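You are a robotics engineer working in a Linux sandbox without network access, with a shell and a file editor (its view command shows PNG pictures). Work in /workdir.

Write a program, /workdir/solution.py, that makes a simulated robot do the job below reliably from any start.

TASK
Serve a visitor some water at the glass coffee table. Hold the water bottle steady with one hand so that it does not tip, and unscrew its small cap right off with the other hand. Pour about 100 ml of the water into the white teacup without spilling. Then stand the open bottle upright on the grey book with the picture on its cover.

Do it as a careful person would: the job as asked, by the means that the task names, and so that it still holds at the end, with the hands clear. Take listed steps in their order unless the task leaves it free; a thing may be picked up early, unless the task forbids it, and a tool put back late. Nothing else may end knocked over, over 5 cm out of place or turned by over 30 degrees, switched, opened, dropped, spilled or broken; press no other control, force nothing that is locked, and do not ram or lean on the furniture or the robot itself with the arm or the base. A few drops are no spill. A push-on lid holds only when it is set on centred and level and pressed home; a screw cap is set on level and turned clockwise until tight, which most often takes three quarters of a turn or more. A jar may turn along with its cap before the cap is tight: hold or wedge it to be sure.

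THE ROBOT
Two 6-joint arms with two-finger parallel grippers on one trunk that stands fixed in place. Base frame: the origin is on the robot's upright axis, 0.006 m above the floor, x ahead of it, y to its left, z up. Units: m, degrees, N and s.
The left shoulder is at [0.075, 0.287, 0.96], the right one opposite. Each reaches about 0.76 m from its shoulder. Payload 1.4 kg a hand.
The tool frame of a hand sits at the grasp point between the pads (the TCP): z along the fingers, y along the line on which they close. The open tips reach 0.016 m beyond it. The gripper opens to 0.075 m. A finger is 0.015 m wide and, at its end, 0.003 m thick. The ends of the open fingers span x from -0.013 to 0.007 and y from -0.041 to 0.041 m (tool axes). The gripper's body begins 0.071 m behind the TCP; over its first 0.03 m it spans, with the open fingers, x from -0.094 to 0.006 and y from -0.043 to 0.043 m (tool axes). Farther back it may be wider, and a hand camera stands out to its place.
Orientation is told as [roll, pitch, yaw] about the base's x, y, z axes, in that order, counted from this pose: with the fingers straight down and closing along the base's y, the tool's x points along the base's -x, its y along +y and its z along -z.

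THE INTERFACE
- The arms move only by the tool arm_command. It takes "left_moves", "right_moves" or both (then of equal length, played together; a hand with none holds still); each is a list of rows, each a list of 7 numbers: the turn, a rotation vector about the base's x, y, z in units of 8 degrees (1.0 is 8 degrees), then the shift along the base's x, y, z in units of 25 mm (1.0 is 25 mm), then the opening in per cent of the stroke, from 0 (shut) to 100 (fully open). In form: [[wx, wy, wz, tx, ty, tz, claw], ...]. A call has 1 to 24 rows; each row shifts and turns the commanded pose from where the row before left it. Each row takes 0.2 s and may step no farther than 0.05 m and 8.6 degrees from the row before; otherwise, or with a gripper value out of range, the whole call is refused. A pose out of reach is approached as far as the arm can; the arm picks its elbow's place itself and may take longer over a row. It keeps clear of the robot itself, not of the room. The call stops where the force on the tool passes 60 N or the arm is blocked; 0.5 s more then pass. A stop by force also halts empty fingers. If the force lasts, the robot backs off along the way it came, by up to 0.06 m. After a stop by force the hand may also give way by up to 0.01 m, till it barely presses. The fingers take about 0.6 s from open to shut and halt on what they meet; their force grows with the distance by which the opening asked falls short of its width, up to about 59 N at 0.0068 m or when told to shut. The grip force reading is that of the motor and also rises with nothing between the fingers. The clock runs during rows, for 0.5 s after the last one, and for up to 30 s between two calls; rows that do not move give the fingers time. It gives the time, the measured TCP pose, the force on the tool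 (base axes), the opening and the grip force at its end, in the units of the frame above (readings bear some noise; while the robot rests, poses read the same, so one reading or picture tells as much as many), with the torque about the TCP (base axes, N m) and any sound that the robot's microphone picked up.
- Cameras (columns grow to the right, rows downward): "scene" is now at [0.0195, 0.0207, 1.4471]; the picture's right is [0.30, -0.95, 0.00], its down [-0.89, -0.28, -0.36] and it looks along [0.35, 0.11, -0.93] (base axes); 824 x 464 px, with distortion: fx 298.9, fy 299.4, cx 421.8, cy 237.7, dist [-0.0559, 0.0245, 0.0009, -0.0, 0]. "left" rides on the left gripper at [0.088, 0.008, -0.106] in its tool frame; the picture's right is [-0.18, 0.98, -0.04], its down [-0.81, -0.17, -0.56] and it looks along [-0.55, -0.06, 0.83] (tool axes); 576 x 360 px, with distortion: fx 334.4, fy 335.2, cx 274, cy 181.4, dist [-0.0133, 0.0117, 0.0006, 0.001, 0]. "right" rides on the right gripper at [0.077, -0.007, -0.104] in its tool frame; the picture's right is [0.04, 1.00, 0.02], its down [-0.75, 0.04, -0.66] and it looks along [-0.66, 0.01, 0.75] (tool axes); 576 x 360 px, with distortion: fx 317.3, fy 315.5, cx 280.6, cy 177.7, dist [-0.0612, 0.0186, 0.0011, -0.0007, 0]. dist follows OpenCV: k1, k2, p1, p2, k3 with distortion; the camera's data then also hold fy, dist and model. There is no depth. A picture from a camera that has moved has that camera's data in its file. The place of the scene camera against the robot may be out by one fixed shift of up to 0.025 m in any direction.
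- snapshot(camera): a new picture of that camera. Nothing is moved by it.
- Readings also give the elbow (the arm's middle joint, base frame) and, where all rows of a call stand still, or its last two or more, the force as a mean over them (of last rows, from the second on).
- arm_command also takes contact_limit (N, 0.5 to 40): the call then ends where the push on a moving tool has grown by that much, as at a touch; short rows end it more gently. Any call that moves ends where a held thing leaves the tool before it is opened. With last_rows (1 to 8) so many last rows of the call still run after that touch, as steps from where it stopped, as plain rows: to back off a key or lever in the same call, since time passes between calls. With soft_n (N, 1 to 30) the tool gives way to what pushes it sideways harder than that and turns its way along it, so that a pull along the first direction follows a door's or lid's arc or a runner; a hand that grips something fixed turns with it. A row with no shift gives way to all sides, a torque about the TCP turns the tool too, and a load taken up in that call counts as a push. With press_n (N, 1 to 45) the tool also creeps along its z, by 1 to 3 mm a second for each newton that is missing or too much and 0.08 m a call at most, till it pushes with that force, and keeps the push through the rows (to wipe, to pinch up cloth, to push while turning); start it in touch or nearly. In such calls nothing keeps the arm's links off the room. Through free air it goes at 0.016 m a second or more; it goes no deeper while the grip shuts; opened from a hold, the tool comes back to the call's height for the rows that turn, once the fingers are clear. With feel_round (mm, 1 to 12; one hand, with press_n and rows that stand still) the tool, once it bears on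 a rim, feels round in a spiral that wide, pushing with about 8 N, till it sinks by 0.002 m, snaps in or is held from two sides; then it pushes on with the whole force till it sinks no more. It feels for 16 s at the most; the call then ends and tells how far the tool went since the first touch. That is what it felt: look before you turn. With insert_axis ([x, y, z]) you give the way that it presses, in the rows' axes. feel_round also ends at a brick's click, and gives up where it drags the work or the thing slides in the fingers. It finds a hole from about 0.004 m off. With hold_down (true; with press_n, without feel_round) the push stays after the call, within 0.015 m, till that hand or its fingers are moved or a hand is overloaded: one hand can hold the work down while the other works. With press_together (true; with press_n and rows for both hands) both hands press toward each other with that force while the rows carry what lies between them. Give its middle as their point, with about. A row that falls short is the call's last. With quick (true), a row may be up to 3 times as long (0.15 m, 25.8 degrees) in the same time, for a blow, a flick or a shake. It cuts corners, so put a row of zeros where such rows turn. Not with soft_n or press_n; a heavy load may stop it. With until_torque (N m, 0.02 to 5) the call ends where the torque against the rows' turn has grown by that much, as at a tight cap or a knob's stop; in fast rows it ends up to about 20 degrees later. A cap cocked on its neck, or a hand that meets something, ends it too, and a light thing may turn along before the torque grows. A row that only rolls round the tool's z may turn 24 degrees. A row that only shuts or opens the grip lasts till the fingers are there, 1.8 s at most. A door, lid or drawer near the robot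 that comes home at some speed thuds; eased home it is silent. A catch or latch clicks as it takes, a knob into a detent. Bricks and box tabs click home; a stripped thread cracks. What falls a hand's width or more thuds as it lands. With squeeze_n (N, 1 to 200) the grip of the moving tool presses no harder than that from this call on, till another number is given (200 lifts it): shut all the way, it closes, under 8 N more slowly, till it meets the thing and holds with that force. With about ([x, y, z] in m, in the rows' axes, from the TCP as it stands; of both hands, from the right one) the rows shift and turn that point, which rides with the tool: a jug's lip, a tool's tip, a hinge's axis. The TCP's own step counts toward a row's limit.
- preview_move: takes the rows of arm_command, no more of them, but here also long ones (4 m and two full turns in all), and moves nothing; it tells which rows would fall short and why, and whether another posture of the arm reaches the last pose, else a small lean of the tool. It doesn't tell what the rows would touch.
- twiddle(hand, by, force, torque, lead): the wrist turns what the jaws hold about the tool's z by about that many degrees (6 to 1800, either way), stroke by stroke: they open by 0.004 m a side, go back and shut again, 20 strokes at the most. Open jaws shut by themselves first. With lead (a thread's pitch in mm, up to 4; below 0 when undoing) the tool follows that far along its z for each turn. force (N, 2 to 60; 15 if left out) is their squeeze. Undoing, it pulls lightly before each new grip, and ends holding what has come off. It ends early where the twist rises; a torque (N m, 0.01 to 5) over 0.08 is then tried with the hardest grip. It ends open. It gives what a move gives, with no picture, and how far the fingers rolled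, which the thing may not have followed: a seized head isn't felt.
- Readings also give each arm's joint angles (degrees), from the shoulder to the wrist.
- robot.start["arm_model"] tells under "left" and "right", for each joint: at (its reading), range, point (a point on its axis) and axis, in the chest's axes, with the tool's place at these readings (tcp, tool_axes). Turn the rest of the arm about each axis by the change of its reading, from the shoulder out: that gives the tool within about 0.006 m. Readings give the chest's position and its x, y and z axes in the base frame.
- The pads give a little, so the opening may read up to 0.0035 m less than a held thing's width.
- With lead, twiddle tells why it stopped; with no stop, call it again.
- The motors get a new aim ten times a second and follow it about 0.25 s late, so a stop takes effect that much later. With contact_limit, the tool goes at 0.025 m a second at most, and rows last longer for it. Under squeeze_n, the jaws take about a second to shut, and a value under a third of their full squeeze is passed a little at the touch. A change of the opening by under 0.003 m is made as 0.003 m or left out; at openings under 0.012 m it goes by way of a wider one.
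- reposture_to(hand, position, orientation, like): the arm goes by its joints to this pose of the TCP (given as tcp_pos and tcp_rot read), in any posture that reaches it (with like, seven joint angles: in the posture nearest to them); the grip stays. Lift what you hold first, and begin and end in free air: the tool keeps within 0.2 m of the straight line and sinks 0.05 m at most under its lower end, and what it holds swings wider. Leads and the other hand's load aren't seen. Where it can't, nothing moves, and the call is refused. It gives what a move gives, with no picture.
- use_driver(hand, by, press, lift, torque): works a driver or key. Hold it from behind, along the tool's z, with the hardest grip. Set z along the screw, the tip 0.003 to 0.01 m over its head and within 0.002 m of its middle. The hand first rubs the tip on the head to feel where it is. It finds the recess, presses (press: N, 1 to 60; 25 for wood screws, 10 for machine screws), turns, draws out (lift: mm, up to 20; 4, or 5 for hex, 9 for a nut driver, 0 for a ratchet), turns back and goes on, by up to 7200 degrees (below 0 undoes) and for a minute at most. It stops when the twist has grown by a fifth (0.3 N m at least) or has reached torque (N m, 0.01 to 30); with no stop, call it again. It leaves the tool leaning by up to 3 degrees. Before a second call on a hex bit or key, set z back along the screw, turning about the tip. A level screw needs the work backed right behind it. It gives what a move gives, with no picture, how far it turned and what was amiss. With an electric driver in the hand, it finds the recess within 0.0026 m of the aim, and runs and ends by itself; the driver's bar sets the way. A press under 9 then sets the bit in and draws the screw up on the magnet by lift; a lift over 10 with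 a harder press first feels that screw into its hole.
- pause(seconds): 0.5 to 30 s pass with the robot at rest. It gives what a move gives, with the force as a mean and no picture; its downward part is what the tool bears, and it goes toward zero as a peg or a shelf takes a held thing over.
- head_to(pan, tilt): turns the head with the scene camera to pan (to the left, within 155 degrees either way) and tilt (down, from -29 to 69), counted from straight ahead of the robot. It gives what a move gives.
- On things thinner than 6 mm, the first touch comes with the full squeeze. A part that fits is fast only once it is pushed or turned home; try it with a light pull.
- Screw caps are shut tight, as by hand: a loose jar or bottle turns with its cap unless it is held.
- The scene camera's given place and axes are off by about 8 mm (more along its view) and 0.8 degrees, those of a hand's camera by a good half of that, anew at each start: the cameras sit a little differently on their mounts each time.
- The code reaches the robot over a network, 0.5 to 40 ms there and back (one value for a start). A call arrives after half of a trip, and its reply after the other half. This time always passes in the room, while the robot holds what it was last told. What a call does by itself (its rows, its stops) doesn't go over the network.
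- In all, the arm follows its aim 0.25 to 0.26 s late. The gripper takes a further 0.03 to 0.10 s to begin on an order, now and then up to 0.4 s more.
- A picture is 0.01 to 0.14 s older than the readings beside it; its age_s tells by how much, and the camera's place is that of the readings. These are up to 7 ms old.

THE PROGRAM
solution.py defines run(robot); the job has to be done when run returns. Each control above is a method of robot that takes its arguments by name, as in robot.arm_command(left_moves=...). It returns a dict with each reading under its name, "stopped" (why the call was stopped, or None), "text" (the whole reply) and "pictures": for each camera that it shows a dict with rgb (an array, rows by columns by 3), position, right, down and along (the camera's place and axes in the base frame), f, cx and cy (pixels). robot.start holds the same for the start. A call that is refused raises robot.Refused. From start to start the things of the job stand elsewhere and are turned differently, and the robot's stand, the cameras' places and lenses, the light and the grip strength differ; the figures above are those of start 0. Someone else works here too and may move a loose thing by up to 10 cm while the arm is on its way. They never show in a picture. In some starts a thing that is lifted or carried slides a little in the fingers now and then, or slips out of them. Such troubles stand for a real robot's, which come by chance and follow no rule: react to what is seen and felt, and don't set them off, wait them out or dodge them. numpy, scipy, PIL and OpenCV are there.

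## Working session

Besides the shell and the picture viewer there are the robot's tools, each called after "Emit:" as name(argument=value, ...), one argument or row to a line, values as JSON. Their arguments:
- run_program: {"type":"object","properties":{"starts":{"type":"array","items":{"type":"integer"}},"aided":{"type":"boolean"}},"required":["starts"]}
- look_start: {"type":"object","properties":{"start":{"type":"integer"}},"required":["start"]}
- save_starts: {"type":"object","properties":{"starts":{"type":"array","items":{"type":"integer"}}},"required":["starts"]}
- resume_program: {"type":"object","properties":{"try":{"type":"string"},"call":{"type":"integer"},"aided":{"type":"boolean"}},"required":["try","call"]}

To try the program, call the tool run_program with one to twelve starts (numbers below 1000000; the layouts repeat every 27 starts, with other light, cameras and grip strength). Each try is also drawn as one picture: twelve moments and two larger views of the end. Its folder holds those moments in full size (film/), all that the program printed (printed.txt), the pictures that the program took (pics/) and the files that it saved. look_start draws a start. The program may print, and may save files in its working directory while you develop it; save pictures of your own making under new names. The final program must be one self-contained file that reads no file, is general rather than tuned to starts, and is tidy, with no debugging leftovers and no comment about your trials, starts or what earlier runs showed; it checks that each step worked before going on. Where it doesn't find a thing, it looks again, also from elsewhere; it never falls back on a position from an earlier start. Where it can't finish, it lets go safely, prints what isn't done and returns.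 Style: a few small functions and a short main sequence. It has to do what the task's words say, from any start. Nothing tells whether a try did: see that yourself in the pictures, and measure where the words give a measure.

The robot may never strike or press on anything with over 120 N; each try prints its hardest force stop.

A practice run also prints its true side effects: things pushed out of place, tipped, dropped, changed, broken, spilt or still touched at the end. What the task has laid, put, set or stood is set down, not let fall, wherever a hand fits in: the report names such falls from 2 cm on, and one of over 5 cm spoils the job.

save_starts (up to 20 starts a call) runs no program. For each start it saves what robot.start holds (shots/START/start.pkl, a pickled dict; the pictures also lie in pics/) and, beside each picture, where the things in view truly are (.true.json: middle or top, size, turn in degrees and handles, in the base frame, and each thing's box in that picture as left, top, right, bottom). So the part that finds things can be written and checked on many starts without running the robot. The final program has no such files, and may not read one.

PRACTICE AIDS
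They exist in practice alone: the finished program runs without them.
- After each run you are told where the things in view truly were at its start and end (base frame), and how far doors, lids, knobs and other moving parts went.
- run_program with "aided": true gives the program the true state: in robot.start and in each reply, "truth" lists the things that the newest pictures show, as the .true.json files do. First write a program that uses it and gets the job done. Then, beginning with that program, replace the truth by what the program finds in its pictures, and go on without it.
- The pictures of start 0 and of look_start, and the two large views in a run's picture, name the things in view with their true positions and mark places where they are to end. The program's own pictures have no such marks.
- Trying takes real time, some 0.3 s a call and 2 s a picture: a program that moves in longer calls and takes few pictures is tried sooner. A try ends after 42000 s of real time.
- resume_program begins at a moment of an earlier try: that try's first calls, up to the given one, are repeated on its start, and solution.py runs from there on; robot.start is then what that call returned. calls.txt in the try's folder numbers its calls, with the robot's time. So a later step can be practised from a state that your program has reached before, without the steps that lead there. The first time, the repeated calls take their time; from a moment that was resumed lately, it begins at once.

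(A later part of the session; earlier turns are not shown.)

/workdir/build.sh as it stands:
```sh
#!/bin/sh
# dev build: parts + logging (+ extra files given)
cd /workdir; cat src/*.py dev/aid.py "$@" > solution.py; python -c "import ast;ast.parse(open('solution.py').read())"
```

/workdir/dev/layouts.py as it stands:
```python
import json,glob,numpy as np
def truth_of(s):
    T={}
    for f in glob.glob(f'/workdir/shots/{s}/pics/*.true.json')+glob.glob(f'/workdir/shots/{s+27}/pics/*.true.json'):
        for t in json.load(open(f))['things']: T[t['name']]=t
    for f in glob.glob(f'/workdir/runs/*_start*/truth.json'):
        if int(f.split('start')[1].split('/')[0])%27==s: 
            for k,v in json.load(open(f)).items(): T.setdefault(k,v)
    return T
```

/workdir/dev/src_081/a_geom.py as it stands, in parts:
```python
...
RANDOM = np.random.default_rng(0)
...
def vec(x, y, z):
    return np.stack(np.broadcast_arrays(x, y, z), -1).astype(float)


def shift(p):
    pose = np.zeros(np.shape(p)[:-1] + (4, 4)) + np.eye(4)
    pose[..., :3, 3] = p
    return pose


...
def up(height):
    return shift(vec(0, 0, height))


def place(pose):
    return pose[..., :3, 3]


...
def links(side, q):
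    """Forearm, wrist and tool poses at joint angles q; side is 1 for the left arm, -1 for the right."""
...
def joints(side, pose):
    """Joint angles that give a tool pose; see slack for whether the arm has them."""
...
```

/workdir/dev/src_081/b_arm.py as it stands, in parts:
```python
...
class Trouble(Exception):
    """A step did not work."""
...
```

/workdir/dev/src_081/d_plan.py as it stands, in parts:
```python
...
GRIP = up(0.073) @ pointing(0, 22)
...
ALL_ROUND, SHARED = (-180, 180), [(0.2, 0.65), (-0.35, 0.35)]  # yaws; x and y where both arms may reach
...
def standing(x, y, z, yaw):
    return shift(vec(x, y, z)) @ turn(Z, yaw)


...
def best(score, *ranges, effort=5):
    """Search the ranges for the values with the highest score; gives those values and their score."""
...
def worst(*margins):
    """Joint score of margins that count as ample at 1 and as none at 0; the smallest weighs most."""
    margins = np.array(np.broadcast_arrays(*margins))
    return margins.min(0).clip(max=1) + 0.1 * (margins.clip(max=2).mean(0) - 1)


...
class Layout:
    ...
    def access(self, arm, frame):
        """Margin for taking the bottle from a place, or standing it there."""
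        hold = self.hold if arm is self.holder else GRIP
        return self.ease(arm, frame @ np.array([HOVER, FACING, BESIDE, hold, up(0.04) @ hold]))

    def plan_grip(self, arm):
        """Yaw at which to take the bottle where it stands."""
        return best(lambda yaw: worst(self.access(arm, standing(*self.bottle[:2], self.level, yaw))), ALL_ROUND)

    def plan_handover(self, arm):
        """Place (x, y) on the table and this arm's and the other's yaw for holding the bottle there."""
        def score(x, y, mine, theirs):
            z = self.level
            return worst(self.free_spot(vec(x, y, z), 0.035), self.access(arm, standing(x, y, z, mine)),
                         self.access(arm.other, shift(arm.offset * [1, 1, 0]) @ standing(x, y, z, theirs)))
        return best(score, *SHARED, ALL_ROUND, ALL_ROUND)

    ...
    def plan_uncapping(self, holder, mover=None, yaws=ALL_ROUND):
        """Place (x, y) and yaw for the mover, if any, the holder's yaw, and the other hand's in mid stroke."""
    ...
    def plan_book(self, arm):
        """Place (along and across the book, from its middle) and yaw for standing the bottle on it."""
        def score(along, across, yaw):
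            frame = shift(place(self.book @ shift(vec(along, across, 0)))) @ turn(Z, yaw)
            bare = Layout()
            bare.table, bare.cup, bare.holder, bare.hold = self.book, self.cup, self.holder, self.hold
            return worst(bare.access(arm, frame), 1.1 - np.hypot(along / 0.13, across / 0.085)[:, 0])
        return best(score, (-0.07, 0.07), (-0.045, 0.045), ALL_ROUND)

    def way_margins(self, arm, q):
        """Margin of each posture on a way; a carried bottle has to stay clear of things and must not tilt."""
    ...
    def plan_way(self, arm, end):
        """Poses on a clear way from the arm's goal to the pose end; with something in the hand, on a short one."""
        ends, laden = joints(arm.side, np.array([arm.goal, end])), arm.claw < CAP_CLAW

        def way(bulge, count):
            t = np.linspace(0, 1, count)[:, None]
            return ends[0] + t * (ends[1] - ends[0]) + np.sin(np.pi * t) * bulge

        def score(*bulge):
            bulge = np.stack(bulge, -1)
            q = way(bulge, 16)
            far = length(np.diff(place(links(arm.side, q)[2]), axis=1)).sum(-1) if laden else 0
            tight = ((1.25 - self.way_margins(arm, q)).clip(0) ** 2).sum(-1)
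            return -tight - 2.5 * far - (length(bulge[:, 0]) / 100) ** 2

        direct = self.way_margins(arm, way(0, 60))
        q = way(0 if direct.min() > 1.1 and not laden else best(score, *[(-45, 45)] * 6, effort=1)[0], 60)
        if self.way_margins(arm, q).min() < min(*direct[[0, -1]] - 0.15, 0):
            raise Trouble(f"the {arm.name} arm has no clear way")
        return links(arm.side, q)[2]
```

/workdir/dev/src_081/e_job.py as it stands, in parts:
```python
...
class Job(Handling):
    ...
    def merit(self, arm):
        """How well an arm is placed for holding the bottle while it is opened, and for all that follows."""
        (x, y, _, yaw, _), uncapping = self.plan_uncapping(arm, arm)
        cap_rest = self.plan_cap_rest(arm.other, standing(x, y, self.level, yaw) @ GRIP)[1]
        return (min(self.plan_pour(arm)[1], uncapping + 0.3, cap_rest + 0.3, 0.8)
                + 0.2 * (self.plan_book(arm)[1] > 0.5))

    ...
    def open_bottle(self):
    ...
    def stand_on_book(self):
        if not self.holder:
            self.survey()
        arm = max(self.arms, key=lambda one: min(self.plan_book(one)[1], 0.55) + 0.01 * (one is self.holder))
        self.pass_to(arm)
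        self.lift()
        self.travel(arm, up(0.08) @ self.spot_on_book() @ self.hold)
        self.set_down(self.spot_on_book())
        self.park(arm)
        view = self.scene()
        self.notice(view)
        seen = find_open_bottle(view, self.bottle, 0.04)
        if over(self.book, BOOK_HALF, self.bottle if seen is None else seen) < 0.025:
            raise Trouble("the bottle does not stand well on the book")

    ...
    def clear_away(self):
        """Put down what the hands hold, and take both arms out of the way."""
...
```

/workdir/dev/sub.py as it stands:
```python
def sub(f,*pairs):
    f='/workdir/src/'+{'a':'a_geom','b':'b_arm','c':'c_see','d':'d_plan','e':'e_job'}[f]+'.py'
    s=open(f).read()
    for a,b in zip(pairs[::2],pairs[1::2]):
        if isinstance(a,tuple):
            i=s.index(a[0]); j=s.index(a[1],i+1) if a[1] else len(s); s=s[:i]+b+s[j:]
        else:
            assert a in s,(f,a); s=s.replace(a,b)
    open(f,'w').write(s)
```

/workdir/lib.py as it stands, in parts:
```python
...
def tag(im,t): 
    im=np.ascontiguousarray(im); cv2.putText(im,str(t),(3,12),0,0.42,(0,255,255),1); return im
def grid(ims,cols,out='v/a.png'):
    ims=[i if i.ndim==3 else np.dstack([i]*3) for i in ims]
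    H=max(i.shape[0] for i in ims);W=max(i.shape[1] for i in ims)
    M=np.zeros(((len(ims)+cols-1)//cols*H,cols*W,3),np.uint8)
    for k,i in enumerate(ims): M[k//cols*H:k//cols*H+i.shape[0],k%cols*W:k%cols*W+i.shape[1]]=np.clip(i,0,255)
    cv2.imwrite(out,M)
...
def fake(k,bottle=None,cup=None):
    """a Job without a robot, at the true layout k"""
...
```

Emit:
run_program(
  starts=[216,217,218,222,223,225],
)

```text
start 216: the program ran to its end; ended at 500 s after 461 calls; force stops 0; side effects: none; picture: runs/084_start216/film.png
truly, at the start (base frame, m): water bottle middle [0.359, -0.099, 0.513], turned 45.0 degrees; teacup middle [0.275, 0.244, 0.438], turned -9.0 degrees; grey design book middle [0.361, -0.368, 0.459], turned -94.0 degrees; lid middle [0.359, -0.099, 0.617], turned 45.0 degrees; grey design book cover middle [0.362, -0.368, 0.469], turned to -0.0 degrees (shut 0.0, open 175.0); black photo book cover middle [0.374, -0.344, 0.445], turned to -0.0 degrees (shut 0.0, open 175.0); black photo book middle [0.376, -0.344, 0.427], turned 86.0 degrees
truly, at the end (base frame, m): water bottle middle [0.394, -0.407, 0.577], turned -98.0 degrees; teacup middle [0.275, 0.244, 0.438], turned -9.0 degrees; grey design book middle [0.361, -0.368, 0.459], turned -94.0 degrees
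truly, parts that move: grey design book cover turns from 0 (shut) to 175 (open) degrees: -0 at the start, -0 to -0 on the way, -0 at the end; black photo book cover turns from 0 (shut) to 175 (open) degrees: -0 at the start, -0 to -0 on the way, -0 at the end
The cup holds about 99 ml. All done.

start 217: the program ran to its end; ended at 997 s after 862 calls; force stops 0; side effects: none; picture: runs/084_start217/film.png
truly, at the start (base frame, m): water bottle middle [0.441, 0.131, 0.511], turned -155.0 degrees; teacup middle [0.47, 0.307, 0.435], turned 80.0 degrees; grey design book middle [0.522, -0.213, 0.458], turned 159.0 degrees; lid middle [0.441, 0.131, 0.614], turned -155.0 degrees; grey design book cover middle [0.521, -0.215, 0.469], turned to -0.0 degrees (shut 0.0, open 175.0); black photo book cover middle [0.528, -0.217, 0.444], turned to -0.0 degrees (shut 0.0, open 175.0)
truly, at the end (base frame, m): water bottle middle [0.466, -0.176, 0.577], turned -176.0 degrees; teacup middle [0.47, 0.307, 0.435], turned 80.0 degrees; grey design book middle [0.522, -0.213, 0.458], turned 159.0 degrees
truly, parts that move: grey design book cover turns from 0 (shut) to 175 (open) degrees: -0 at the start, -0 to -0 on the way, -0 at the end; black photo book cover turns from 0 (shut) to 175 (open) degrees: -0 at the start, -0 to -0 on the way, -0 at the end
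Trouble while opening the bottle: the right arm would not get there
Trouble while clearing away: the right arm would not get there
Trouble while opening the bottle: the bottle has slipped in the hand
Trouble while standing the bottle on the book: the bottle has slipped in the hand
The cup holds about 97 ml. All done.

start 218: the program ran to its end; ended at 660 s after 621 calls; force stops 0; side effects: none; picture: runs/084_start218/film.png
truly, at the start (base frame, m): water bottle middle [0.286, -0.32, 0.512], turned -156.0 degrees; teacup middle [0.353, 0.0, 0.437], turned 111.0 degrees; lid middle [0.286, -0.32, 0.616], turned -156.0 degrees
truly, at the end (base frame, m): water bottle middle [-0.016, -0.598, 0.581], turned -48.0 degrees; teacup middle [0.353, 0.0, 0.437], turned 111.0 degrees; grey design book middle [0.061, -0.542, 0.461], turned 39.0 degrees
truly, parts that move: black photo book cover turns from 0 (shut) to 175 (open) degrees: -0 at the start, -0 to -0 on the way, -0 at the end; grey design book cover turns from 0 (shut) to 175 (open) degrees: -0 at the start, -0 to -0 on the way, -0 at the end
Trouble while standing the bottle on the book: the right arm has no clear way
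The cup holds about 94 ml. All done.

start 222: the program ran to its end; ended at 567 s after 500 calls; force stops 0; side effects: none; picture: runs/084_start222/film.png
truly, at the start (base frame, m): water bottle middle [0.592, 0.211, 0.51], turned 51.0 degrees; teacup middle [0.356, 0.413, 0.434], turned 108.0 degrees; grey design book middle [0.591, -0.026, 0.459], turned 105.0 degrees; lid middle [0.592, 0.211, 0.613], turned 51.0 degrees
truly, at the end (base frame, m): water bottle middle [0.575, -0.025, 0.578], turned 169.0 degrees; teacup middle [0.356, 0.413, 0.434], turned 108.0 degrees; grey design book middle [0.591, -0.026, 0.459], turned 105.0 degrees
truly, parts that move: grey design book cover turns from 0 (shut) to 175 (open) degrees: -0 at the start, -0 to -0 on the way, -0 at the end; black photo book cover turns from 0 (shut) to 175 (open) degrees: -0 at the start, -0 to -0 on the way, -0 at the end
Trouble while opening the bottle: there is no way to reach the bottle with both hands
The cup holds about 102 ml. All done.

start 223: the program ran to its end; ended at 469 s after 441 calls; force stops 0; side effects: none; picture: runs/084_start223/film.png
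truly, at the start (base frame, m): water bottle middle [0.558, -0.009, 0.524], turned 73.0 degrees; teacup middle [0.445, 0.088, 0.449], turned -95.0 degrees; grey design book middle [0.6, -0.313, 0.467], turned 3.0 degrees; lid middle [0.558, -0.009, 0.628], turned 73.0 degrees; grey design book cover middle [0.6, -0.311, 0.476], turned to -0.0 degrees (shut 0.0, open 175.0)
truly, at the end (base frame, m): water bottle middle [0.601, -0.305, 0.584], turned 19.0 degrees; teacup middle [0.445, 0.088, 0.449], turned -95.0 degrees; grey design book middle [0.6, -0.313, 0.467], turned 3.0 degrees
truly, parts that move: grey design book cover turns from 0 (shut) to 175 (open) degrees: -0 at the start, -0 to -0 on the way, -0 at the end; black photo book cover turns from 0 (shut) to 175 (open) degrees: -0 at the start, -0 to -0 on the way, -0 at the end
The cup holds about 97 ml. All done.

start 225: the program ran to its end; ended at 423 s after 415 calls; force stops 0; side effects: none; picture: runs/084_start225/film.png
truly, at the start (base frame, m): water bottle middle [0.331, -0.068, 0.513], turned -72.0 degrees; teacup middle [0.403, 0.06, 0.438], turned 172.0 degrees; grey design book middle [0.548, -0.454, 0.457], turned -102.0 degrees; lid middle [0.331, -0.068, 0.617], turned -72.0 degrees; grey design book cover middle [0.549, -0.454, 0.467], turned to -0.0 degrees (shut 0.0, open 175.0); black photo book cover middle [0.554, -0.441, 0.444], turned to -0.0 degrees (shut 0.0, open 175.0)
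truly, at the end (base frame, m): water bottle middle [0.537, -0.458, 0.575], turned 144.0 degrees; teacup middle [0.403, 0.06, 0.438], turned 172.0 degrees; grey design book middle [0.548, -0.454, 0.457], turned -102.0 degrees
truly, parts that move: grey design book cover turns from 0 (shut) to 175 (open) degrees: -0 at the start, -0 to -0 on the way, -0 at the end; black photo book cover turns from 0 (shut) to 175 (open) degrees: -0 at the start, -0 to -0 on the way, -0 at the end
The cup holds about 102 ml. All done.
```

```bash
cd /workdir; cat > t63.py <<'P'
exec(open('lib.py').read())
ims=[]
for s in (216,217,218):
    im=cv2.imread(f'runs/084_start{s}/film.png'); ims.append(tag(im[620:980,:640],s))
ps=sorted(glob.glob('runs/084_start218/pics/*.png')); print([p[-14:] for p in ps[-14:]])
ims+= [tag(cv2.resize(cv2.imread(p),(640,360)),p[-14:]) for p in [q for q in ps if 'right' in q][-3:]]
grid(ims,3)
P
python t63.py
```

```text
['/563_scene.png', '/566_right.png', '/575_right.png', '/578_right.png', '/611_right.png', '/612_scene.png', '/617_right.png', '/618_scene.png', '/621_scene.png', '/624_scene.png', '/625_right.png', '/646_right.png', '/652_right.png', '/657_scene.png']
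```

View /workdir/v/a.png

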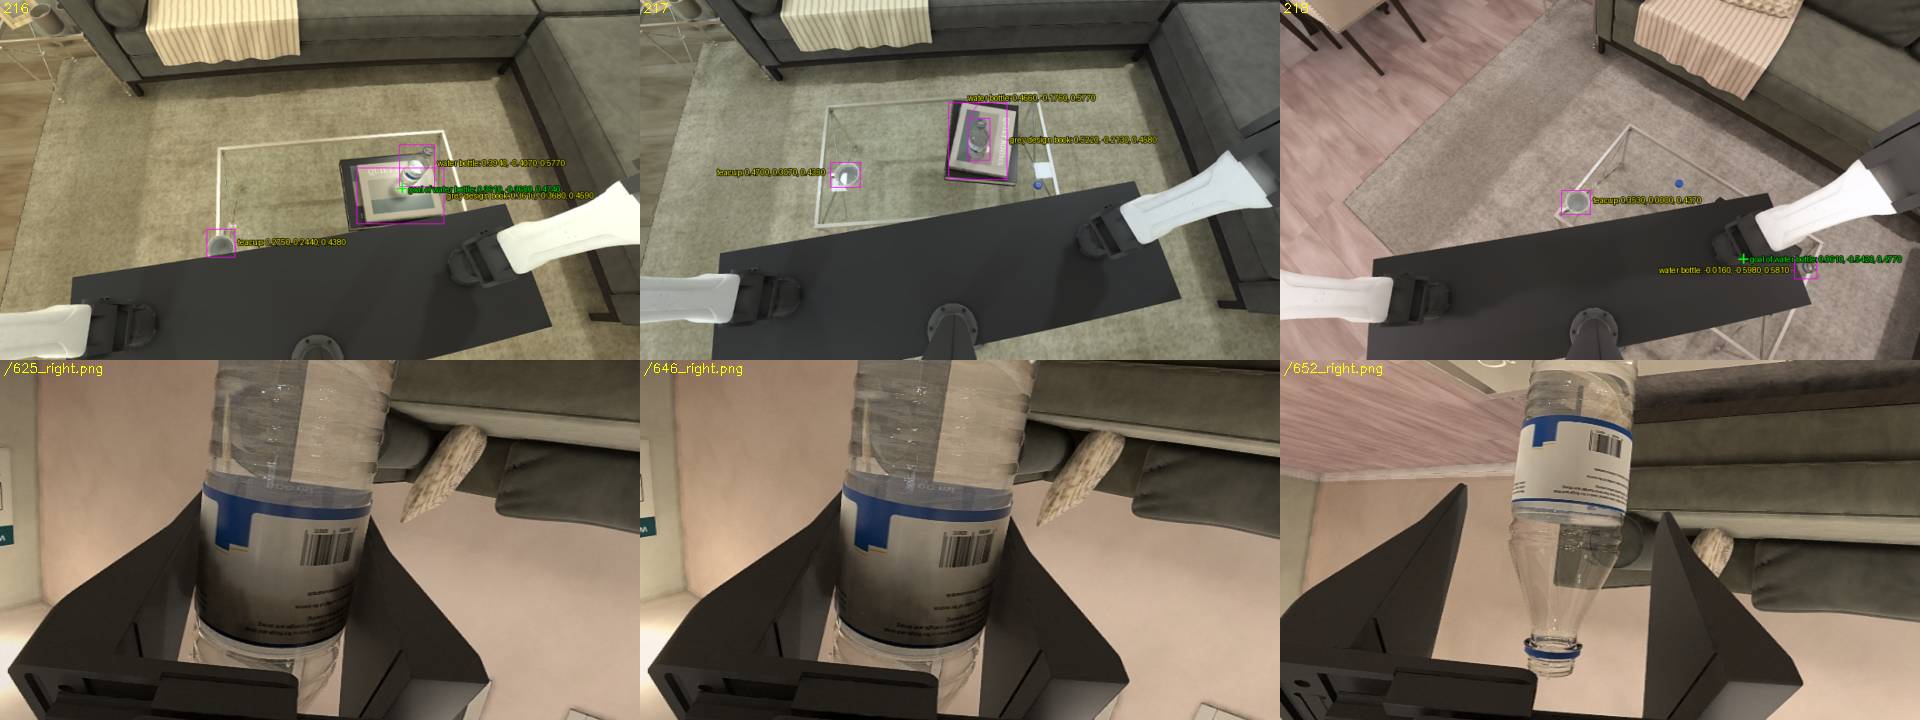

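```bash
cd /workdir && python - <<'P'
exec(open('dev/sub.py').read())
sub('d','''            return worst(bare.access(arm, frame), 1.1 - np.hypot(along / 0.13, across / 0.085)[:, 0])
        return best(score, (-0.07, 0.07), (-0.045, 0.045), ALL_ROUND)''',
'''            return worst(bare.access(arm, frame) + 0.2, 1.1 - np.hypot(along / 0.075, across / 0.05)[:, 0])
        return best(score, (-0.06, 0.06), (-0.04, 0.04), ALL_ROUND)''',
('        q = way(0 if direct.min() > 1.1',None),
'''        for effort in (1, 3):
            q = way(0 if direct.min() > 1.1 and not laden else best(score, *[(-45, 45)] * 6, effort=effort)[0], 60)
            if self.way_margins(arm, q).min() >= min(*direct[[0, -1]] - 0.15, 0):
                return links(arm.side, q)[2]
        raise Trouble(f"the {arm.name} arm has no clear way")
''')
sub('e','self.bottle if seen is None else seen) < 0.025','self.bottle if seen is None else seen) < 0.035')
P
cat > t62.py <<'P'
exec(open('lib.py').read())
for k in (0,1,2,3,5,6,11,13,15,17):
    j=fake(k); print(k,[(v.round(3),round(s,2)) for v,s in map(j.plan_book,j.arms) if s>-.3])
P
python t62.py; awk 'p=="preview_move" && $4!="arm_command"{print l} {p=$4;l=$0}' runs/084_start217/calls.txt; ls runs/084_start217/film | tr '\n' ' '
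cat > dev/x_l.py <<'P'

def _run(robot):
    job = Job(robot)
    try: job.open_bottle()
    except Trouble as t:
        print(t); job.clear_away()
P
./build.sh dev/x_l.py
```

```text
0 [(array([ 0.004,  0.004, 51.014]), np.float64(0.9))]
1 [(array([  0.052,  -0.012, -49.514]), np.float64(0.3)), (array([  0.   ,   0.   , -38.475]), np.float64(1.01))]
2 [(array([ -0.045,  -0.02 , -30.736]), np.float64(0.32))]
3 [(array([ -0.025,   0.026, -36.627]), np.float64(0.42)), (array([-0.   ,  0.   , 11.834]), np.float64(1.01))]
5 [(array([-0.003, -0.001, 60.661]), np.float64(0.9))]
6 [(array([  0.007,   0.003, -31.639]), np.float64(0.98)), (array([-0.   ,  0.   , 32.591]), np.float64(1.01))]
11 [(array([  0.041,   0.034, -42.872]), np.float64(0.14)), (array([ -0.   ,  -0.   , -36.758]), np.float64(1.01))]
13 [(array([  0.043,   0.024, -37.854]), np.float64(0.29)), (array([ -0.   ,  -0.   , -10.976]), np.float64(1.01))]
15 [(array([-0.013, -0.004,  2.876]), np.float64(0.91))]
17 [(array([ -0.005,  -0.007, -82.142]), np.float64(0.94)), (array([-0.   , -0.   , 97.358]), np.float64(1.01))]
158 223.7 s preview_move
00_0s.png 01_85s.png 02_122s.png 03_204s.png 04_313s.png 05_436s.png 06_520s.png 07_633s.png 08_771s.png 09_909s.png 10_957s.png 11_997s.png 
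```

Emit:
run_program(
  starts=[217],
  aided=true,
)

```text
start 217: the program ran to its end; ended at 317 s after 263 calls; force stops 0; side effects: water bottle is still touched; picture: runs/085_start217/film.png
truly, at the start (base frame, m): water bottle middle [0.441, 0.131, 0.511], turned -155.0 degrees; teacup middle [0.47, 0.307, 0.435], turned 80.0 degrees; grey design book middle [0.522, -0.213, 0.458], turned 159.0 degrees; lid middle [0.441, 0.131, 0.614], turned -155.0 degrees; grey design book cover middle [0.521, -0.215, 0.469], turned to -0.0 degrees (shut 0.0, open 175.0); black photo book cover middle [0.528, -0.217, 0.444], turned to -0.0 degrees (shut 0.0, open 175.0)
truly, at the end (base frame, m): water bottle middle [0.418, 0.054, 0.512], turned 104.0 degrees; grey design book middle [0.522, -0.213, 0.458], turned 159.0 degrees; glass coffee table middle [0.521, -0.029, 0.203], turned -96.0 degrees; grey design book cover middle [0.521, -0.215, 0.469], turned to -0.0 degrees (shut 0.0, open 175.0); black photo book middle [0.528, -0.215, 0.425], turned 164.0 degrees; black photo book cover middle [0.528, -0.217, 0.444], turned to -0.0 degrees (shut 0.0, open 175.0)
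truly, parts that move: grey design book cover turns from 0 (shut) to 175 (open) degrees: -0 at the start, -0 to -0 on the way, -0 at the end; black photo book cover turns from 0 (shut) to 175 (open) degrees: -0 at the start, -0 to -0 on the way, -0 at the end
```

```bash
cd /workdir && ./final.sh >/dev/null; sed -n 128,215p runs/084_start217/calls.txt | awk '{printf "%s:%s%s ",$1,substr($4,1,1),($4=="arm_command"?"@"$2:"")}'; echo; ls runs/084_start217/pics | grep png | awk -F_ '$1>100 && $1<260' | tr '\n' ' '; grep 'plan\|held\|slip' runs/085_start217/notes.txt | cut -c1-120; cat > t63.py <<'P'
exec(open('lib.py').read())
ps=[p for p in sorted(glob.glob('runs/084_start217/pics/*.png')) if 120<int(os.path.basename(p)[:3])<215][-10:]+['runs/084_start217/film/03_204s.png','runs/084_start217/film/04_313s.png']
grid([tag(cv2.resize(cv2.imread(p),(400,240)),p[-14:]) for p in ps],4)
P
python t63.py
```

```text
128:a@183.9 129:a@185.4 130:p 131:a@186.6 132:a@188.7 133:a@190.2 134:p 135:a@191.9 136:a@194.1 137:a@195.6 138:p 139:a@197.3 140:a@199.4 141:a@200.9 142:p 143:a@202.1 144:a@204.2 145:s 146:s 147:s 148:p 149:a@217.4 150:p 151:a@220.6 152:s 153:p 154:a@222.2 155:s 156:p 157:a@223.7 158:p 159:s 160:a@226.2 161:p 162:a@228.3 163:p 164:a@230.6 165:s 166:p 167:a@233.7 168:p 169:a@240.4 170:p 171:a@243.5 172:p 173:a@250.2 174:p 175:a@253.1 176:s 177:p 178:a@277.5 179:p 180:a@279.6 181:s 182:s 183:p 184:a@286.3 185:s 186:p 187:a@288.5 188:s 189:p 190:a@290.1 191:s 192:p 193:a@291.9 194:a@293.3 195:p 196:a@295.6 197:a@297.5 198:a@299.0 199:p 200:a@300.8 201:a@302.9 202:a@304.4 203:p 204:a@306.1 205:a@308.3 206:a@309.8 207:p 208:a@310.9 209:a@313.2 210:a@314.8 211:p 212:a@316.7 213:a@319.0 214:a@320.6 215:p 
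110_left.png 117_left.png 123_left.png 124_scene.png 127_left.png 131_left.png 134_left.png 168_left.png 169_scene.png 170_scene.png 176_right.png 179_right.png 183_left.png 190_left.png 202_scene.png 208_left.png 209_scene.png 212_left.png 215_left.png 218_left.png 251_left.png 252_scene.png 253_scene.png 259_left.png 60 held [0.4339 0.1288 0.4051] [-0.0017  0.0001  0.0707] 0.057 8.0
68 plan reach the bottle with both hands 0.4177 [  0.4095   0.0557 -81.6836 -81.6896  56.8887]
101 plan reach the bottle with both hands 0.367 [   0.4176    0.0545 -177.5575  -76.2028   44.6985]
151 held [0.4137 0.0523 0.4058] [-0.0041  0.      0.0702] 0.057 11.8
153 plan reach the cap 0.2689 [  0.4137   0.0523 -47.4217 -66.2028  67.51  ]
228 plan lay the cap down 0.8982 [ 0.3261 -0.3876 71.9761 -5.6297]
```

View /workdir/v/a.png

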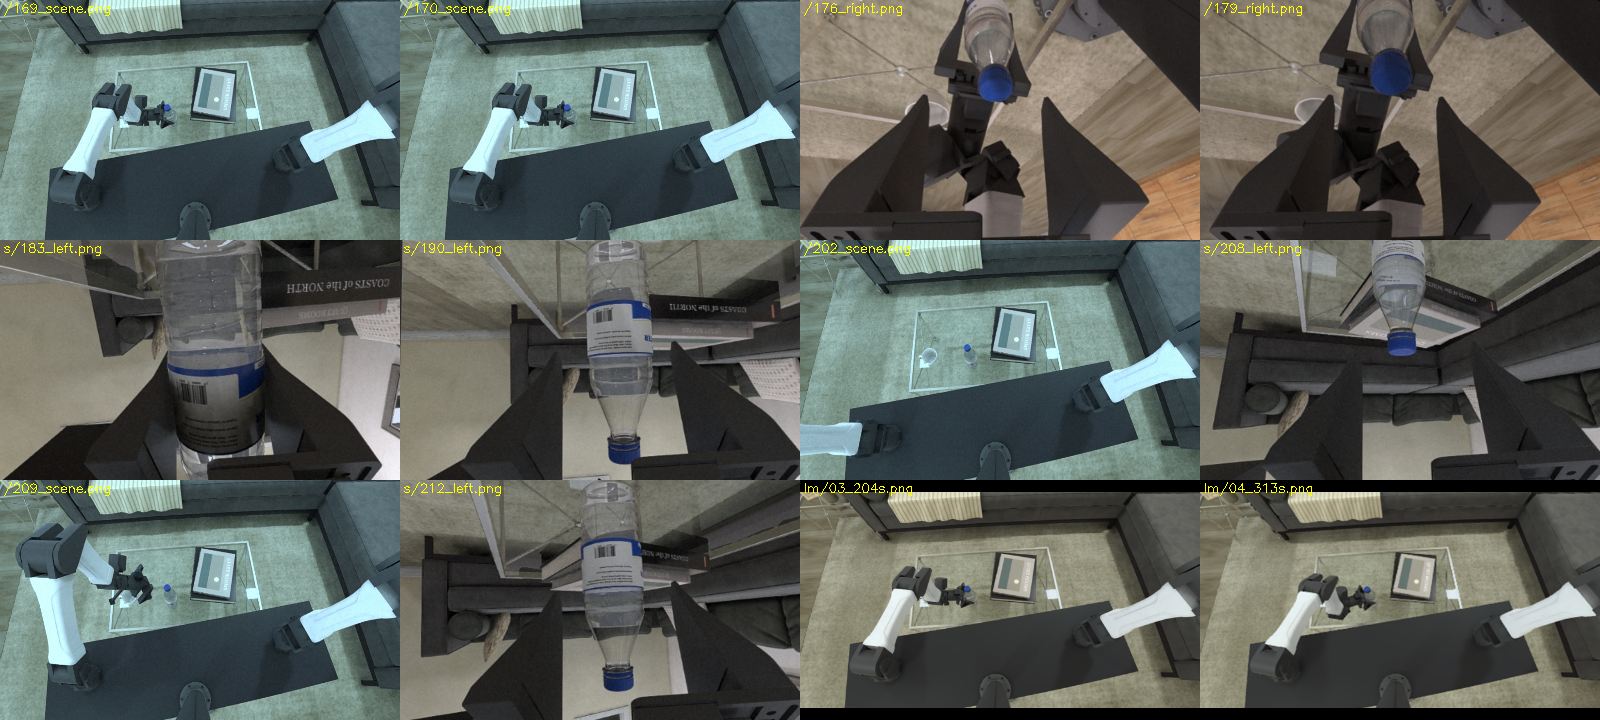

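```bash
cd /workdir && ./final.sh && cp -r src dev/src_086 && md5sum solution.py
```

```text
unused []
undefined set()
1436 lines; over 120: []
[]
d2af101825ff004e3ff77b3fd69d8f52  solution.py
```

Emit:
run_program(
  starts=[230,233,237,239,245,256],
)

```text
start 230: the program ran to its end; ended at 431 s after 435 calls; force stops 0; side effects: none; picture: runs/086_start230/film.png
truly, at the start (base frame, m): water bottle middle [0.5, -0.263, 0.514], turned 78.0 degrees; teacup middle [0.353, -0.072, 0.439], turned -87.0 degrees; grey design book middle [0.511, -0.51, 0.462], turned -163.0 degrees; lid middle [0.5, -0.263, 0.618], turned 78.0 degrees; grey design book cover middle [0.512, -0.512, 0.472], turned to -0.0 degrees (shut 0.0, open 175.0)
truly, at the end (base frame, m): water bottle middle [0.517, -0.506, 0.581], turned 109.0 degrees; teacup middle [0.353, -0.072, 0.439], turned -87.0 degrees; grey design book middle [0.511, -0.51, 0.462], turned -163.0 degrees
truly, parts that move: grey design book cover turns from 0 (shut) to 175 (open) degrees: -0 at the start, -0 to -0 on the way, -0 at the end; black photo book cover turns from 0 (shut) to 175 (open) degrees: -0 at the start, -0 to -0 on the way, -0 at the end
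The cup holds about 102 ml. All done.

start 233: the program ran to its end; ended at 525 s after 484 calls; force stops 0; side effects: none; picture: runs/086_start233/film.png
truly, at the start (base frame, m): water bottle middle [0.492, -0.127, 0.522], turned -42.0 degrees; teacup middle [0.561, -0.246, 0.447], turned 170.0 degrees; grey design book middle [0.364, 0.173, 0.466], turned 96.0 degrees; lid middle [0.492, -0.127, 0.626], turned -42.0 degrees; grey design book cover middle [0.362, 0.173, 0.476], turned to -0.0 degrees (shut 0.0, open 175.0); black photo book cover middle [0.357, 0.182, 0.453], turned to -0.0 degrees (shut 0.0, open 175.0); black photo book middle [0.355, 0.182, 0.435], turned -83.0 degrees; glass coffee table middle [0.397, 0.003, 0.214], turned 96.0 degrees
truly, at the end (base frame, m): water bottle middle [0.358, 0.182, 0.584], turned 89.0 degrees; teacup middle [0.561, -0.246, 0.447], turned 170.0 degrees; grey design book middle [0.364, 0.173, 0.466], turned 96.0 degrees
truly, parts that move: grey design book cover turns from 0 (shut) to 175 (open) degrees: -0 at the start, -0 to -0 on the way, -0 at the end; black photo book cover turns from 0 (shut) to 175 (open) degrees: -0 at the start, -0 to -0 on the way, -0 at the end
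Trouble while opening the bottle: the left arm was stopped: out of reach
Trouble while clearing away: the left arm would not get there
Trouble while clearing away: the right arm would not get there
The cup holds about 99 ml. All done.

start 237: the program ran to its end; ended at 554 s after 523 calls; force stops 0; side effects: none; picture: runs/086_start237/film.png
truly, at the start (base frame, m): water bottle middle [0.598, 0.086, 0.513], turned -162.0 degrees; teacup middle [0.462, 0.198, 0.438], turned -105.0 degrees; grey design book middle [0.598, -0.298, 0.459], turned 104.0 degrees; lid middle [0.598, 0.086, 0.617], turned -162.0 degrees; grey design book cover middle [0.596, -0.298, 0.469], turned to -0.0 degrees (shut 0.0, open 175.0)
truly, at the end (base frame, m): water bottle middle [0.612, -0.286, 0.577], turned 171.0 degrees; teacup middle [0.462, 0.198, 0.438], turned -105.0 degrees; grey design book middle [0.598, -0.298, 0.459], turned 104.0 degrees
truly, parts that move: grey design book cover turns from 0 (shut) to 175 (open) degrees: -0 at the start, -0 to -0 on the way, -0 at the end; black photo book cover turns from 0 (shut) to 175 (open) degrees: -0 at the start, -0 to -0 on the way, -0 at the end
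The cup holds about 101 ml. All done.

start 239: the program ran to its end; ended at 1109 s after 966 calls; force stops 0; side effects: none; picture: runs/086_start239/film.png
truly, at the start (base frame, m): water bottle middle [0.461, -0.185, 0.511], turned 121.0 degrees; teacup middle [0.405, 0.029, 0.436], turned 22.0 degrees; grey design book middle [0.511, -0.515, 0.459], turned -153.0 degrees; lid middle [0.461, -0.185, 0.615], turned 121.0 degrees
truly, at the end (base frame, m): water bottle middle [0.506, -0.537, 0.578], turned 146.0 degrees; teacup middle [0.405, 0.029, 0.436], turned 22.0 degrees; grey design book middle [0.511, -0.515, 0.459], turned -153.0 degrees
truly, parts that move: grey design book cover turns from 0 (shut) to 175 (open) degrees: -0 at the start, -0 to -0 on the way, -0 at the end; black photo book cover turns from 0 (shut) to 175 (open) degrees: -0 at the start, -0 to -0 on the way, -0 at the end
Trouble while opening the bottle: there is no way to reach the cap
Trouble while opening the bottle: there is no way to reach the cap
Trouble while opening the bottle: there is no way to reach the cap
The cup holds about 98 ml. All done.

start 245: the program ran to its end; ended at 736 s after 677 calls; force stops 0; side effects: none; picture: runs/086_start245/film.png
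truly, at the start (base frame, m): water bottle middle [0.286, -0.32, 0.512], turned -156.0 degrees; teacup middle [0.353, 0.0, 0.437], turned 111.0 degrees; lid middle [0.286, -0.32, 0.616], turned -156.0 degrees
truly, at the end (base frame, m): water bottle middle [0.02, -0.575, 0.581], turned 92.0 degrees; teacup middle [0.353, 0.0, 0.437], turned 111.0 degrees; grey design book middle [0.061, -0.542, 0.461], turned 39.0 degrees
truly, parts that move: black photo book cover turns from 0 (shut) to 175 (open) degrees: -0 at the start, -0 to -0 on the way, -0 at the end; grey design book cover turns from 0 (shut) to 175 (open) degrees: -0 at the start, -0 to -0 on the way, -0 at the end
Trouble while standing the bottle on the book: the right arm has no clear way
Trouble while standing the bottle on the book: the right arm has no clear way
The cup holds about 96 ml. All done.

start 256: the program ran to its end; ended at 474 s after 455 calls; force stops 0; side effects: none; picture: runs/086_start256/film.png
truly, at the start (base frame, m): water bottle middle [0.421, 0.181, 0.515], turned 129.0 degrees; teacup middle [0.507, 0.339, 0.44], turned -35.0 degrees; grey design book middle [0.594, -0.131, 0.461], turned 90.0 degrees; lid middle [0.421, 0.181, 0.619], turned 129.0 degrees; grey design book cover middle [0.593, -0.131, 0.471], turned to -0.0 degrees (shut 0.0, open 175.0); black photo book cover middle [0.583, -0.148, 0.447], turned to -0.0 degrees (shut 0.0, open 175.0)
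truly, at the end (base frame, m): water bottle middle [0.585, -0.141, 0.579], turned -25.0 degrees; teacup middle [0.507, 0.339, 0.44], turned -35.0 degrees; grey design book middle [0.594, -0.131, 0.461], turned 90.0 degrees
truly, parts that move: grey design book cover turns from 0 (shut) to 175 (open) degrees: -0 at the start, -0 to -0 on the way, -0 at the end; black photo book cover turns from 0 (shut) to 175 (open) degrees: -0 at the start, -0 to -0 on the way, -0 at the end
The cup holds about 103 ml. All done.
```

```bash
cd /workdir; awk 'p=="preview_move" && $4!="arm_command"{print l} {p=$4;l=$0}' runs/086_start233/calls.txt; sed -n 80,135p runs/086_start233/calls.txt | awk '{printf "%s:%s ",$1,substr($4,1,1)}'; echo; cat > t64.py <<'P'
exec(open('lib.py').read())
for k in (23,17,1,6):
    j=fake(k); j.tries=Counter(); h=max(j.arms,key=j.merit)
    print(k,h.name,[round(j.merit(a),2) for a in j.arms],'here',round(j.plan_uncapping(h)[1],2)); v,s=j.plan_uncapping(h,h); print('  spot',v.round(2),round(s,2))
    for dx,dy in [(0,0),(.015,0),(-.015,0),(0,.015),(0,-.015)]:
        j.bottle[:2]=v[:2]+[dx,dy]; w,s=j.plan_uncapping(h)
        print('  ',dx,dy,round(s,2),w[3:].round(),[(round(j.plan_uncapping(h,None,[w[3]+t]*2)[1],2).item(),j.access(h,standing(*j.bottle,w[3]+t)).round(2).item()) for t in(-20,-10,10,20)])
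P
python t64.py
```

```text
159 203.3 s preview_move
167 210.3 s preview_move
80:p 81:a 82:s 83:p 84:a 85:s 86:p 87:a 88:s 89:p 90:a 91:a 92:a 93:s 94:s 95:s 96:p 97:a 98:p 99:a 100:s 101:p 102:a 103:s 104:p 105:a 106:s 107:p 108:a 109:p 110:a 111:s 112:p 113:a 114:p 115:a 116:p 117:a 118:s 119:p 120:a 121:p 122:a 123:s 124:a 125:p 126:a 127:p 128:a 129:p 130:a 131:a 132:s 133:s 134:p 135:a 
23 left [np.float64(0.38), np.float64(0.25)] here -6.43
  spot [  0.34  -0.08 -69.89 -70.63  78.21] 0.03
   0 0 0.07 [-70.  63.] [(-0.99, -0.87), (-0.45, -0.36), (-0.26, -0.18), (-1.23, -1.11)]
   0.015 0 0.01 [-64.  67.] [(-1.01, -0.89), (-0.5, -0.4), (-0.36, -0.28), (-1.35, -1.22)]
   -0.015 0 0.14 [-76.  55.] [(-0.95, -0.84), (-0.4, -0.31), (-0.29, -0.21), (-1.17, -1.04)]
   0 0.015 0.04 [-73.  61.] [(-0.89, -0.78), (-0.41, -0.32), (-0.39, -0.3), (-0.65, -0.55)]
   0 -0.015 0.14 [-69.  64.] [(-1.0, -0.88), (-0.42, -0.33), (-0.79, -0.69), (-1.78, -1.63)]
17 right [np.float64(-8.31), np.float64(0.81)] here -3.21
  spot [  0.4   -0.06  93.43  80.56 -56.56] 0.35
   0 0 0.35 [ 81. -57.] [(-0.41, -0.3), (0.11, 0.39), (0.17, 0.94), (-0.05, 0.73)]
   0.015 0 0.26 [ 76. -46.] [(-0.4, -0.29), (0.1, 0.29), (0.26, 0.94), (0.17, 0.79)]
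   -0.015 0 0.14 [ 79. -55.] [(-0.77, -0.62), (-0.13, -0.0), (-0.02, 0.94), (-0.24, 0.76)]
   0 0.015 0.44 [ 83. -58.] [(-0.21, -0.11), (0.25, 0.6), (0.27, 0.89), (-0.05, 0.72)]
   0 -0.015 0.22 [ 80. -50.] [(-0.5, -0.37), (0.03, 0.35), (0.05, 0.9), (-0.17, 0.71)]
1 left [np.float64(0.71), np.float64(-9.28)] here -2.08
  spot [  0.42   0.05  -0.36 -74.8   37.34] 0.36
   0 0 0.42 [-78.  46.] [(-0.29, -0.19), (-0.12, -0.04), (0.31, 0.52), (-0.16, -0.07)]
   0.015 0 0.1 [-69.  43.] [(-0.27, -0.17), (0.07, 0.19), (0.07, 0.21), (-0.35, -0.24)]
   -0.015 0 0.47 [-82.  59.] [(-0.28, -0.18), (-0.07, 0.01), (0.29, 0.53), (-0.23, -0.13)]
   0 0.015 0.1 [-71.  46.] [(-0.3, -0.2), (0.03, 0.12), (-0.04, 0.05), (-0.53, -0.41)]
   0 -0.015 0.56 [-80.  52.] [(-0.15, -0.06), (0.06, 0.12), (0.49, 0.63), (-0.02, 0.05)]
6 left [np.float64(0.61), np.float64(-13.05)] here -8.85
  spot [  0.4   -0.1  -54.01 -69.05  15.65] 0.09
   0 0 0.36 [-56.  76.] [(0.16, 0.22), (0.35, 0.4), (-0.51, -0.42), (-1.39, -1.25)]
   0.015 0 0.21 [-52.  81.] [(0.05, 0.11), (0.18, 0.24), (-0.65, -0.55), (-1.52, -1.38)]
   -0.015 0 0.5 [-61.  71.] [(0.25, 0.31), (0.49, 0.54), (-0.38, -0.3), (-1.28, -1.15)]
   0 0.015 0.36 [-50.  83.] [(0.35, 0.4), (0.35, 0.4), (-0.54, -0.45), (-1.4, -1.27)]
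   0 -0.015 0.16 [-61.  72.] [(-0.07, 0.0), (0.09, 0.16), (-0.66, -0.56), (-1.53, -1.39)]
```

```bash
cd /workdir && cat > t65.py <<'P'
exec(open('lib.py').read())
for n in range(6):
    j=fake(2); l,r=j.arms; j.cap=vec(0.384,-0.396,j.level)
    (x,y,_,_),s=j.plan_handover(l); j.bottle[:2]=np.array([x,y])+l.offset[:2]+RANDOM.normal(0,.005,2)
    (yaw,),g=j.plan_grip(r); j.holder=r; r.claw=73; r.goal=up(.04)@standing(*j.bottle,yaw)@GRIP
    (a,c,y2),b=j.plan_book(r); end=up(.08)@standing(*place(j.book@shift([a,c,0])),y2)@GRIP
    print(j.bottle.round(2),round(s,2),round(yaw),round(g,2),round(y2),joints(-1,r.goal).round(),joints(-1,end).round())
    try: P=j.plan_way(r,end); print('  ',j.way_margins(r,joints(-1,P))[::5].round(1))
    except Trouble as t: print('  ',t)
P
python t65.py
```

```text
[ 0.26 -0.07  0.41] 0.16 106 0.05 -160 [ 23.  94. 110. -41.  23. -72.] [-67.  69. 126.  -8. 158.  97.]
   the right arm has no clear way
[ 0.26 -0.08  0.41] 0.16 108 0.24 -30 [ 19.  93. 108. -26.  22. -85.] [-122.   69.  126.   -9.   22.  -96.]
   [0.6 0.9 1.  1.2 1.3 1.2 1.1 1.2 1.3 1.2 1.  0.8]
[ 0.25 -0.08  0.41] 0.22 111 0.34 -30 [ 21.  93. 107. -20.  22. -90.] [-122.   69.  125.   -8.   22.  -96.]
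   [0.6 0.8 1.  1.2 1.3 1.3 1.2 1.3 1.3 1.1 1.  0.8]
[ 0.25 -0.07  0.41] 0.21 114 0.35 -157 [ 22.  93. 105. -14.  22. -94.] [-65.  69. 126.  -9. 158.  96.]
   the right arm has no clear way
[ 0.27 -0.07  0.41] 0.18 104 0.03 -30 [ 21.  94. 111. -42.  23. -72.] [-122.   69.  126.   -9.   22.  -96.]
   [0.3 0.8 1.  1.1 1.2 1.2 1.1 1.2 1.1 1.1 1.  0.8]
[ 0.24 -0.09  0.41] 0.08 111 0.04 -157 [ 19.  93. 108. -16.  22. -96.] [-65.  69. 125.  -8. 158.  97.]
   the right arm has no clear way
```

```bash
cd /workdir && md5sum solution.py && wc -l solution.py src/*.py && diff -r src dev/src_086 && echo same && cat final.sh && cat dev/sub.py
```

```text
d2af101825ff004e3ff77b3fd69d8f52  solution.py
  1435 solution.py
   120 src/a_geom.py
   145 src/b_arm.py
   310 src/c_see.py
   256 src/d_plan.py
   630 src/e_job.py
  2896 total
same
#!/bin/sh
cd /workdir; cat src/*.py | grep -v '^ *note(' > solution.py; python - <<'P'
import ast,builtins,re
s=open('solution.py').read(); t=ast.parse(s); ns={}; exec(s,ns)
defs=[n.name for n in ast.walk(t) if isinstance(n,(ast.FunctionDef,ast.ClassDef))]+[k for k in ns if k.isupper()]
print('unused',[d for d in defs if len(re.findall(r'\b'+d+r'\b',s))<2 and d!='__init__'])
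bound={n.id for n in ast.walk(t) if isinstance(n,ast.Name) and isinstance(n.ctx,ast.Store)}|{a.arg for a in ast.walk(t) if isinstance(a,ast.arg)}|set(defs)|set(ns)|set(dir(builtins))|{'trouble'}
print('undefined',{n.id for n in ast.walk(t) if isinstance(n,ast.Name)}-bound)
for f in ast.walk(t):
    if isinstance(f,ast.FunctionDef):
        st={n.id for n in ast.walk(f) if isinstance(n,ast.Name) and isinstance(n.ctx,ast.Store)}|{a.arg for a in f.args.args}; ld={n.id for n in ast.walk(f) if isinstance(n,ast.Name) and isinstance(n.ctx,ast.Load)}
        if st-ld-{'_','self'}: print('unused local',f.name,st-ld-{'_','self'})
        if f.end_lineno-f.lineno>22: print('long',f.name,f.end_lineno-f.lineno+1)
print(len(s.split('\n')),'lines; over 120:',[i+1 for i,l in enumerate(s.split('\n')) if len(l)>120]); print(re.findall(r'truth|note\(|open\(',s))
P
def sub(f,*pairs):
    f='/workdir/src/'+{'a':'a_geom','b':'b_arm','c':'c_see','d':'d_plan','e':'e_job'}[f]+'.py'
    s=open(f).read()
    for a,b in zip(pairs[::2],pairs[1::2]):
        if isinstance(a,tuple):
            i=s.index(a[0]); j=s.index(a[1],i+1) if a[1] else len(s); s=s[:i]+b+s[j:]
        else:
            assert a in s,(f,a); s=s.replace(a,b)
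    open(f,'w').write(s)
```

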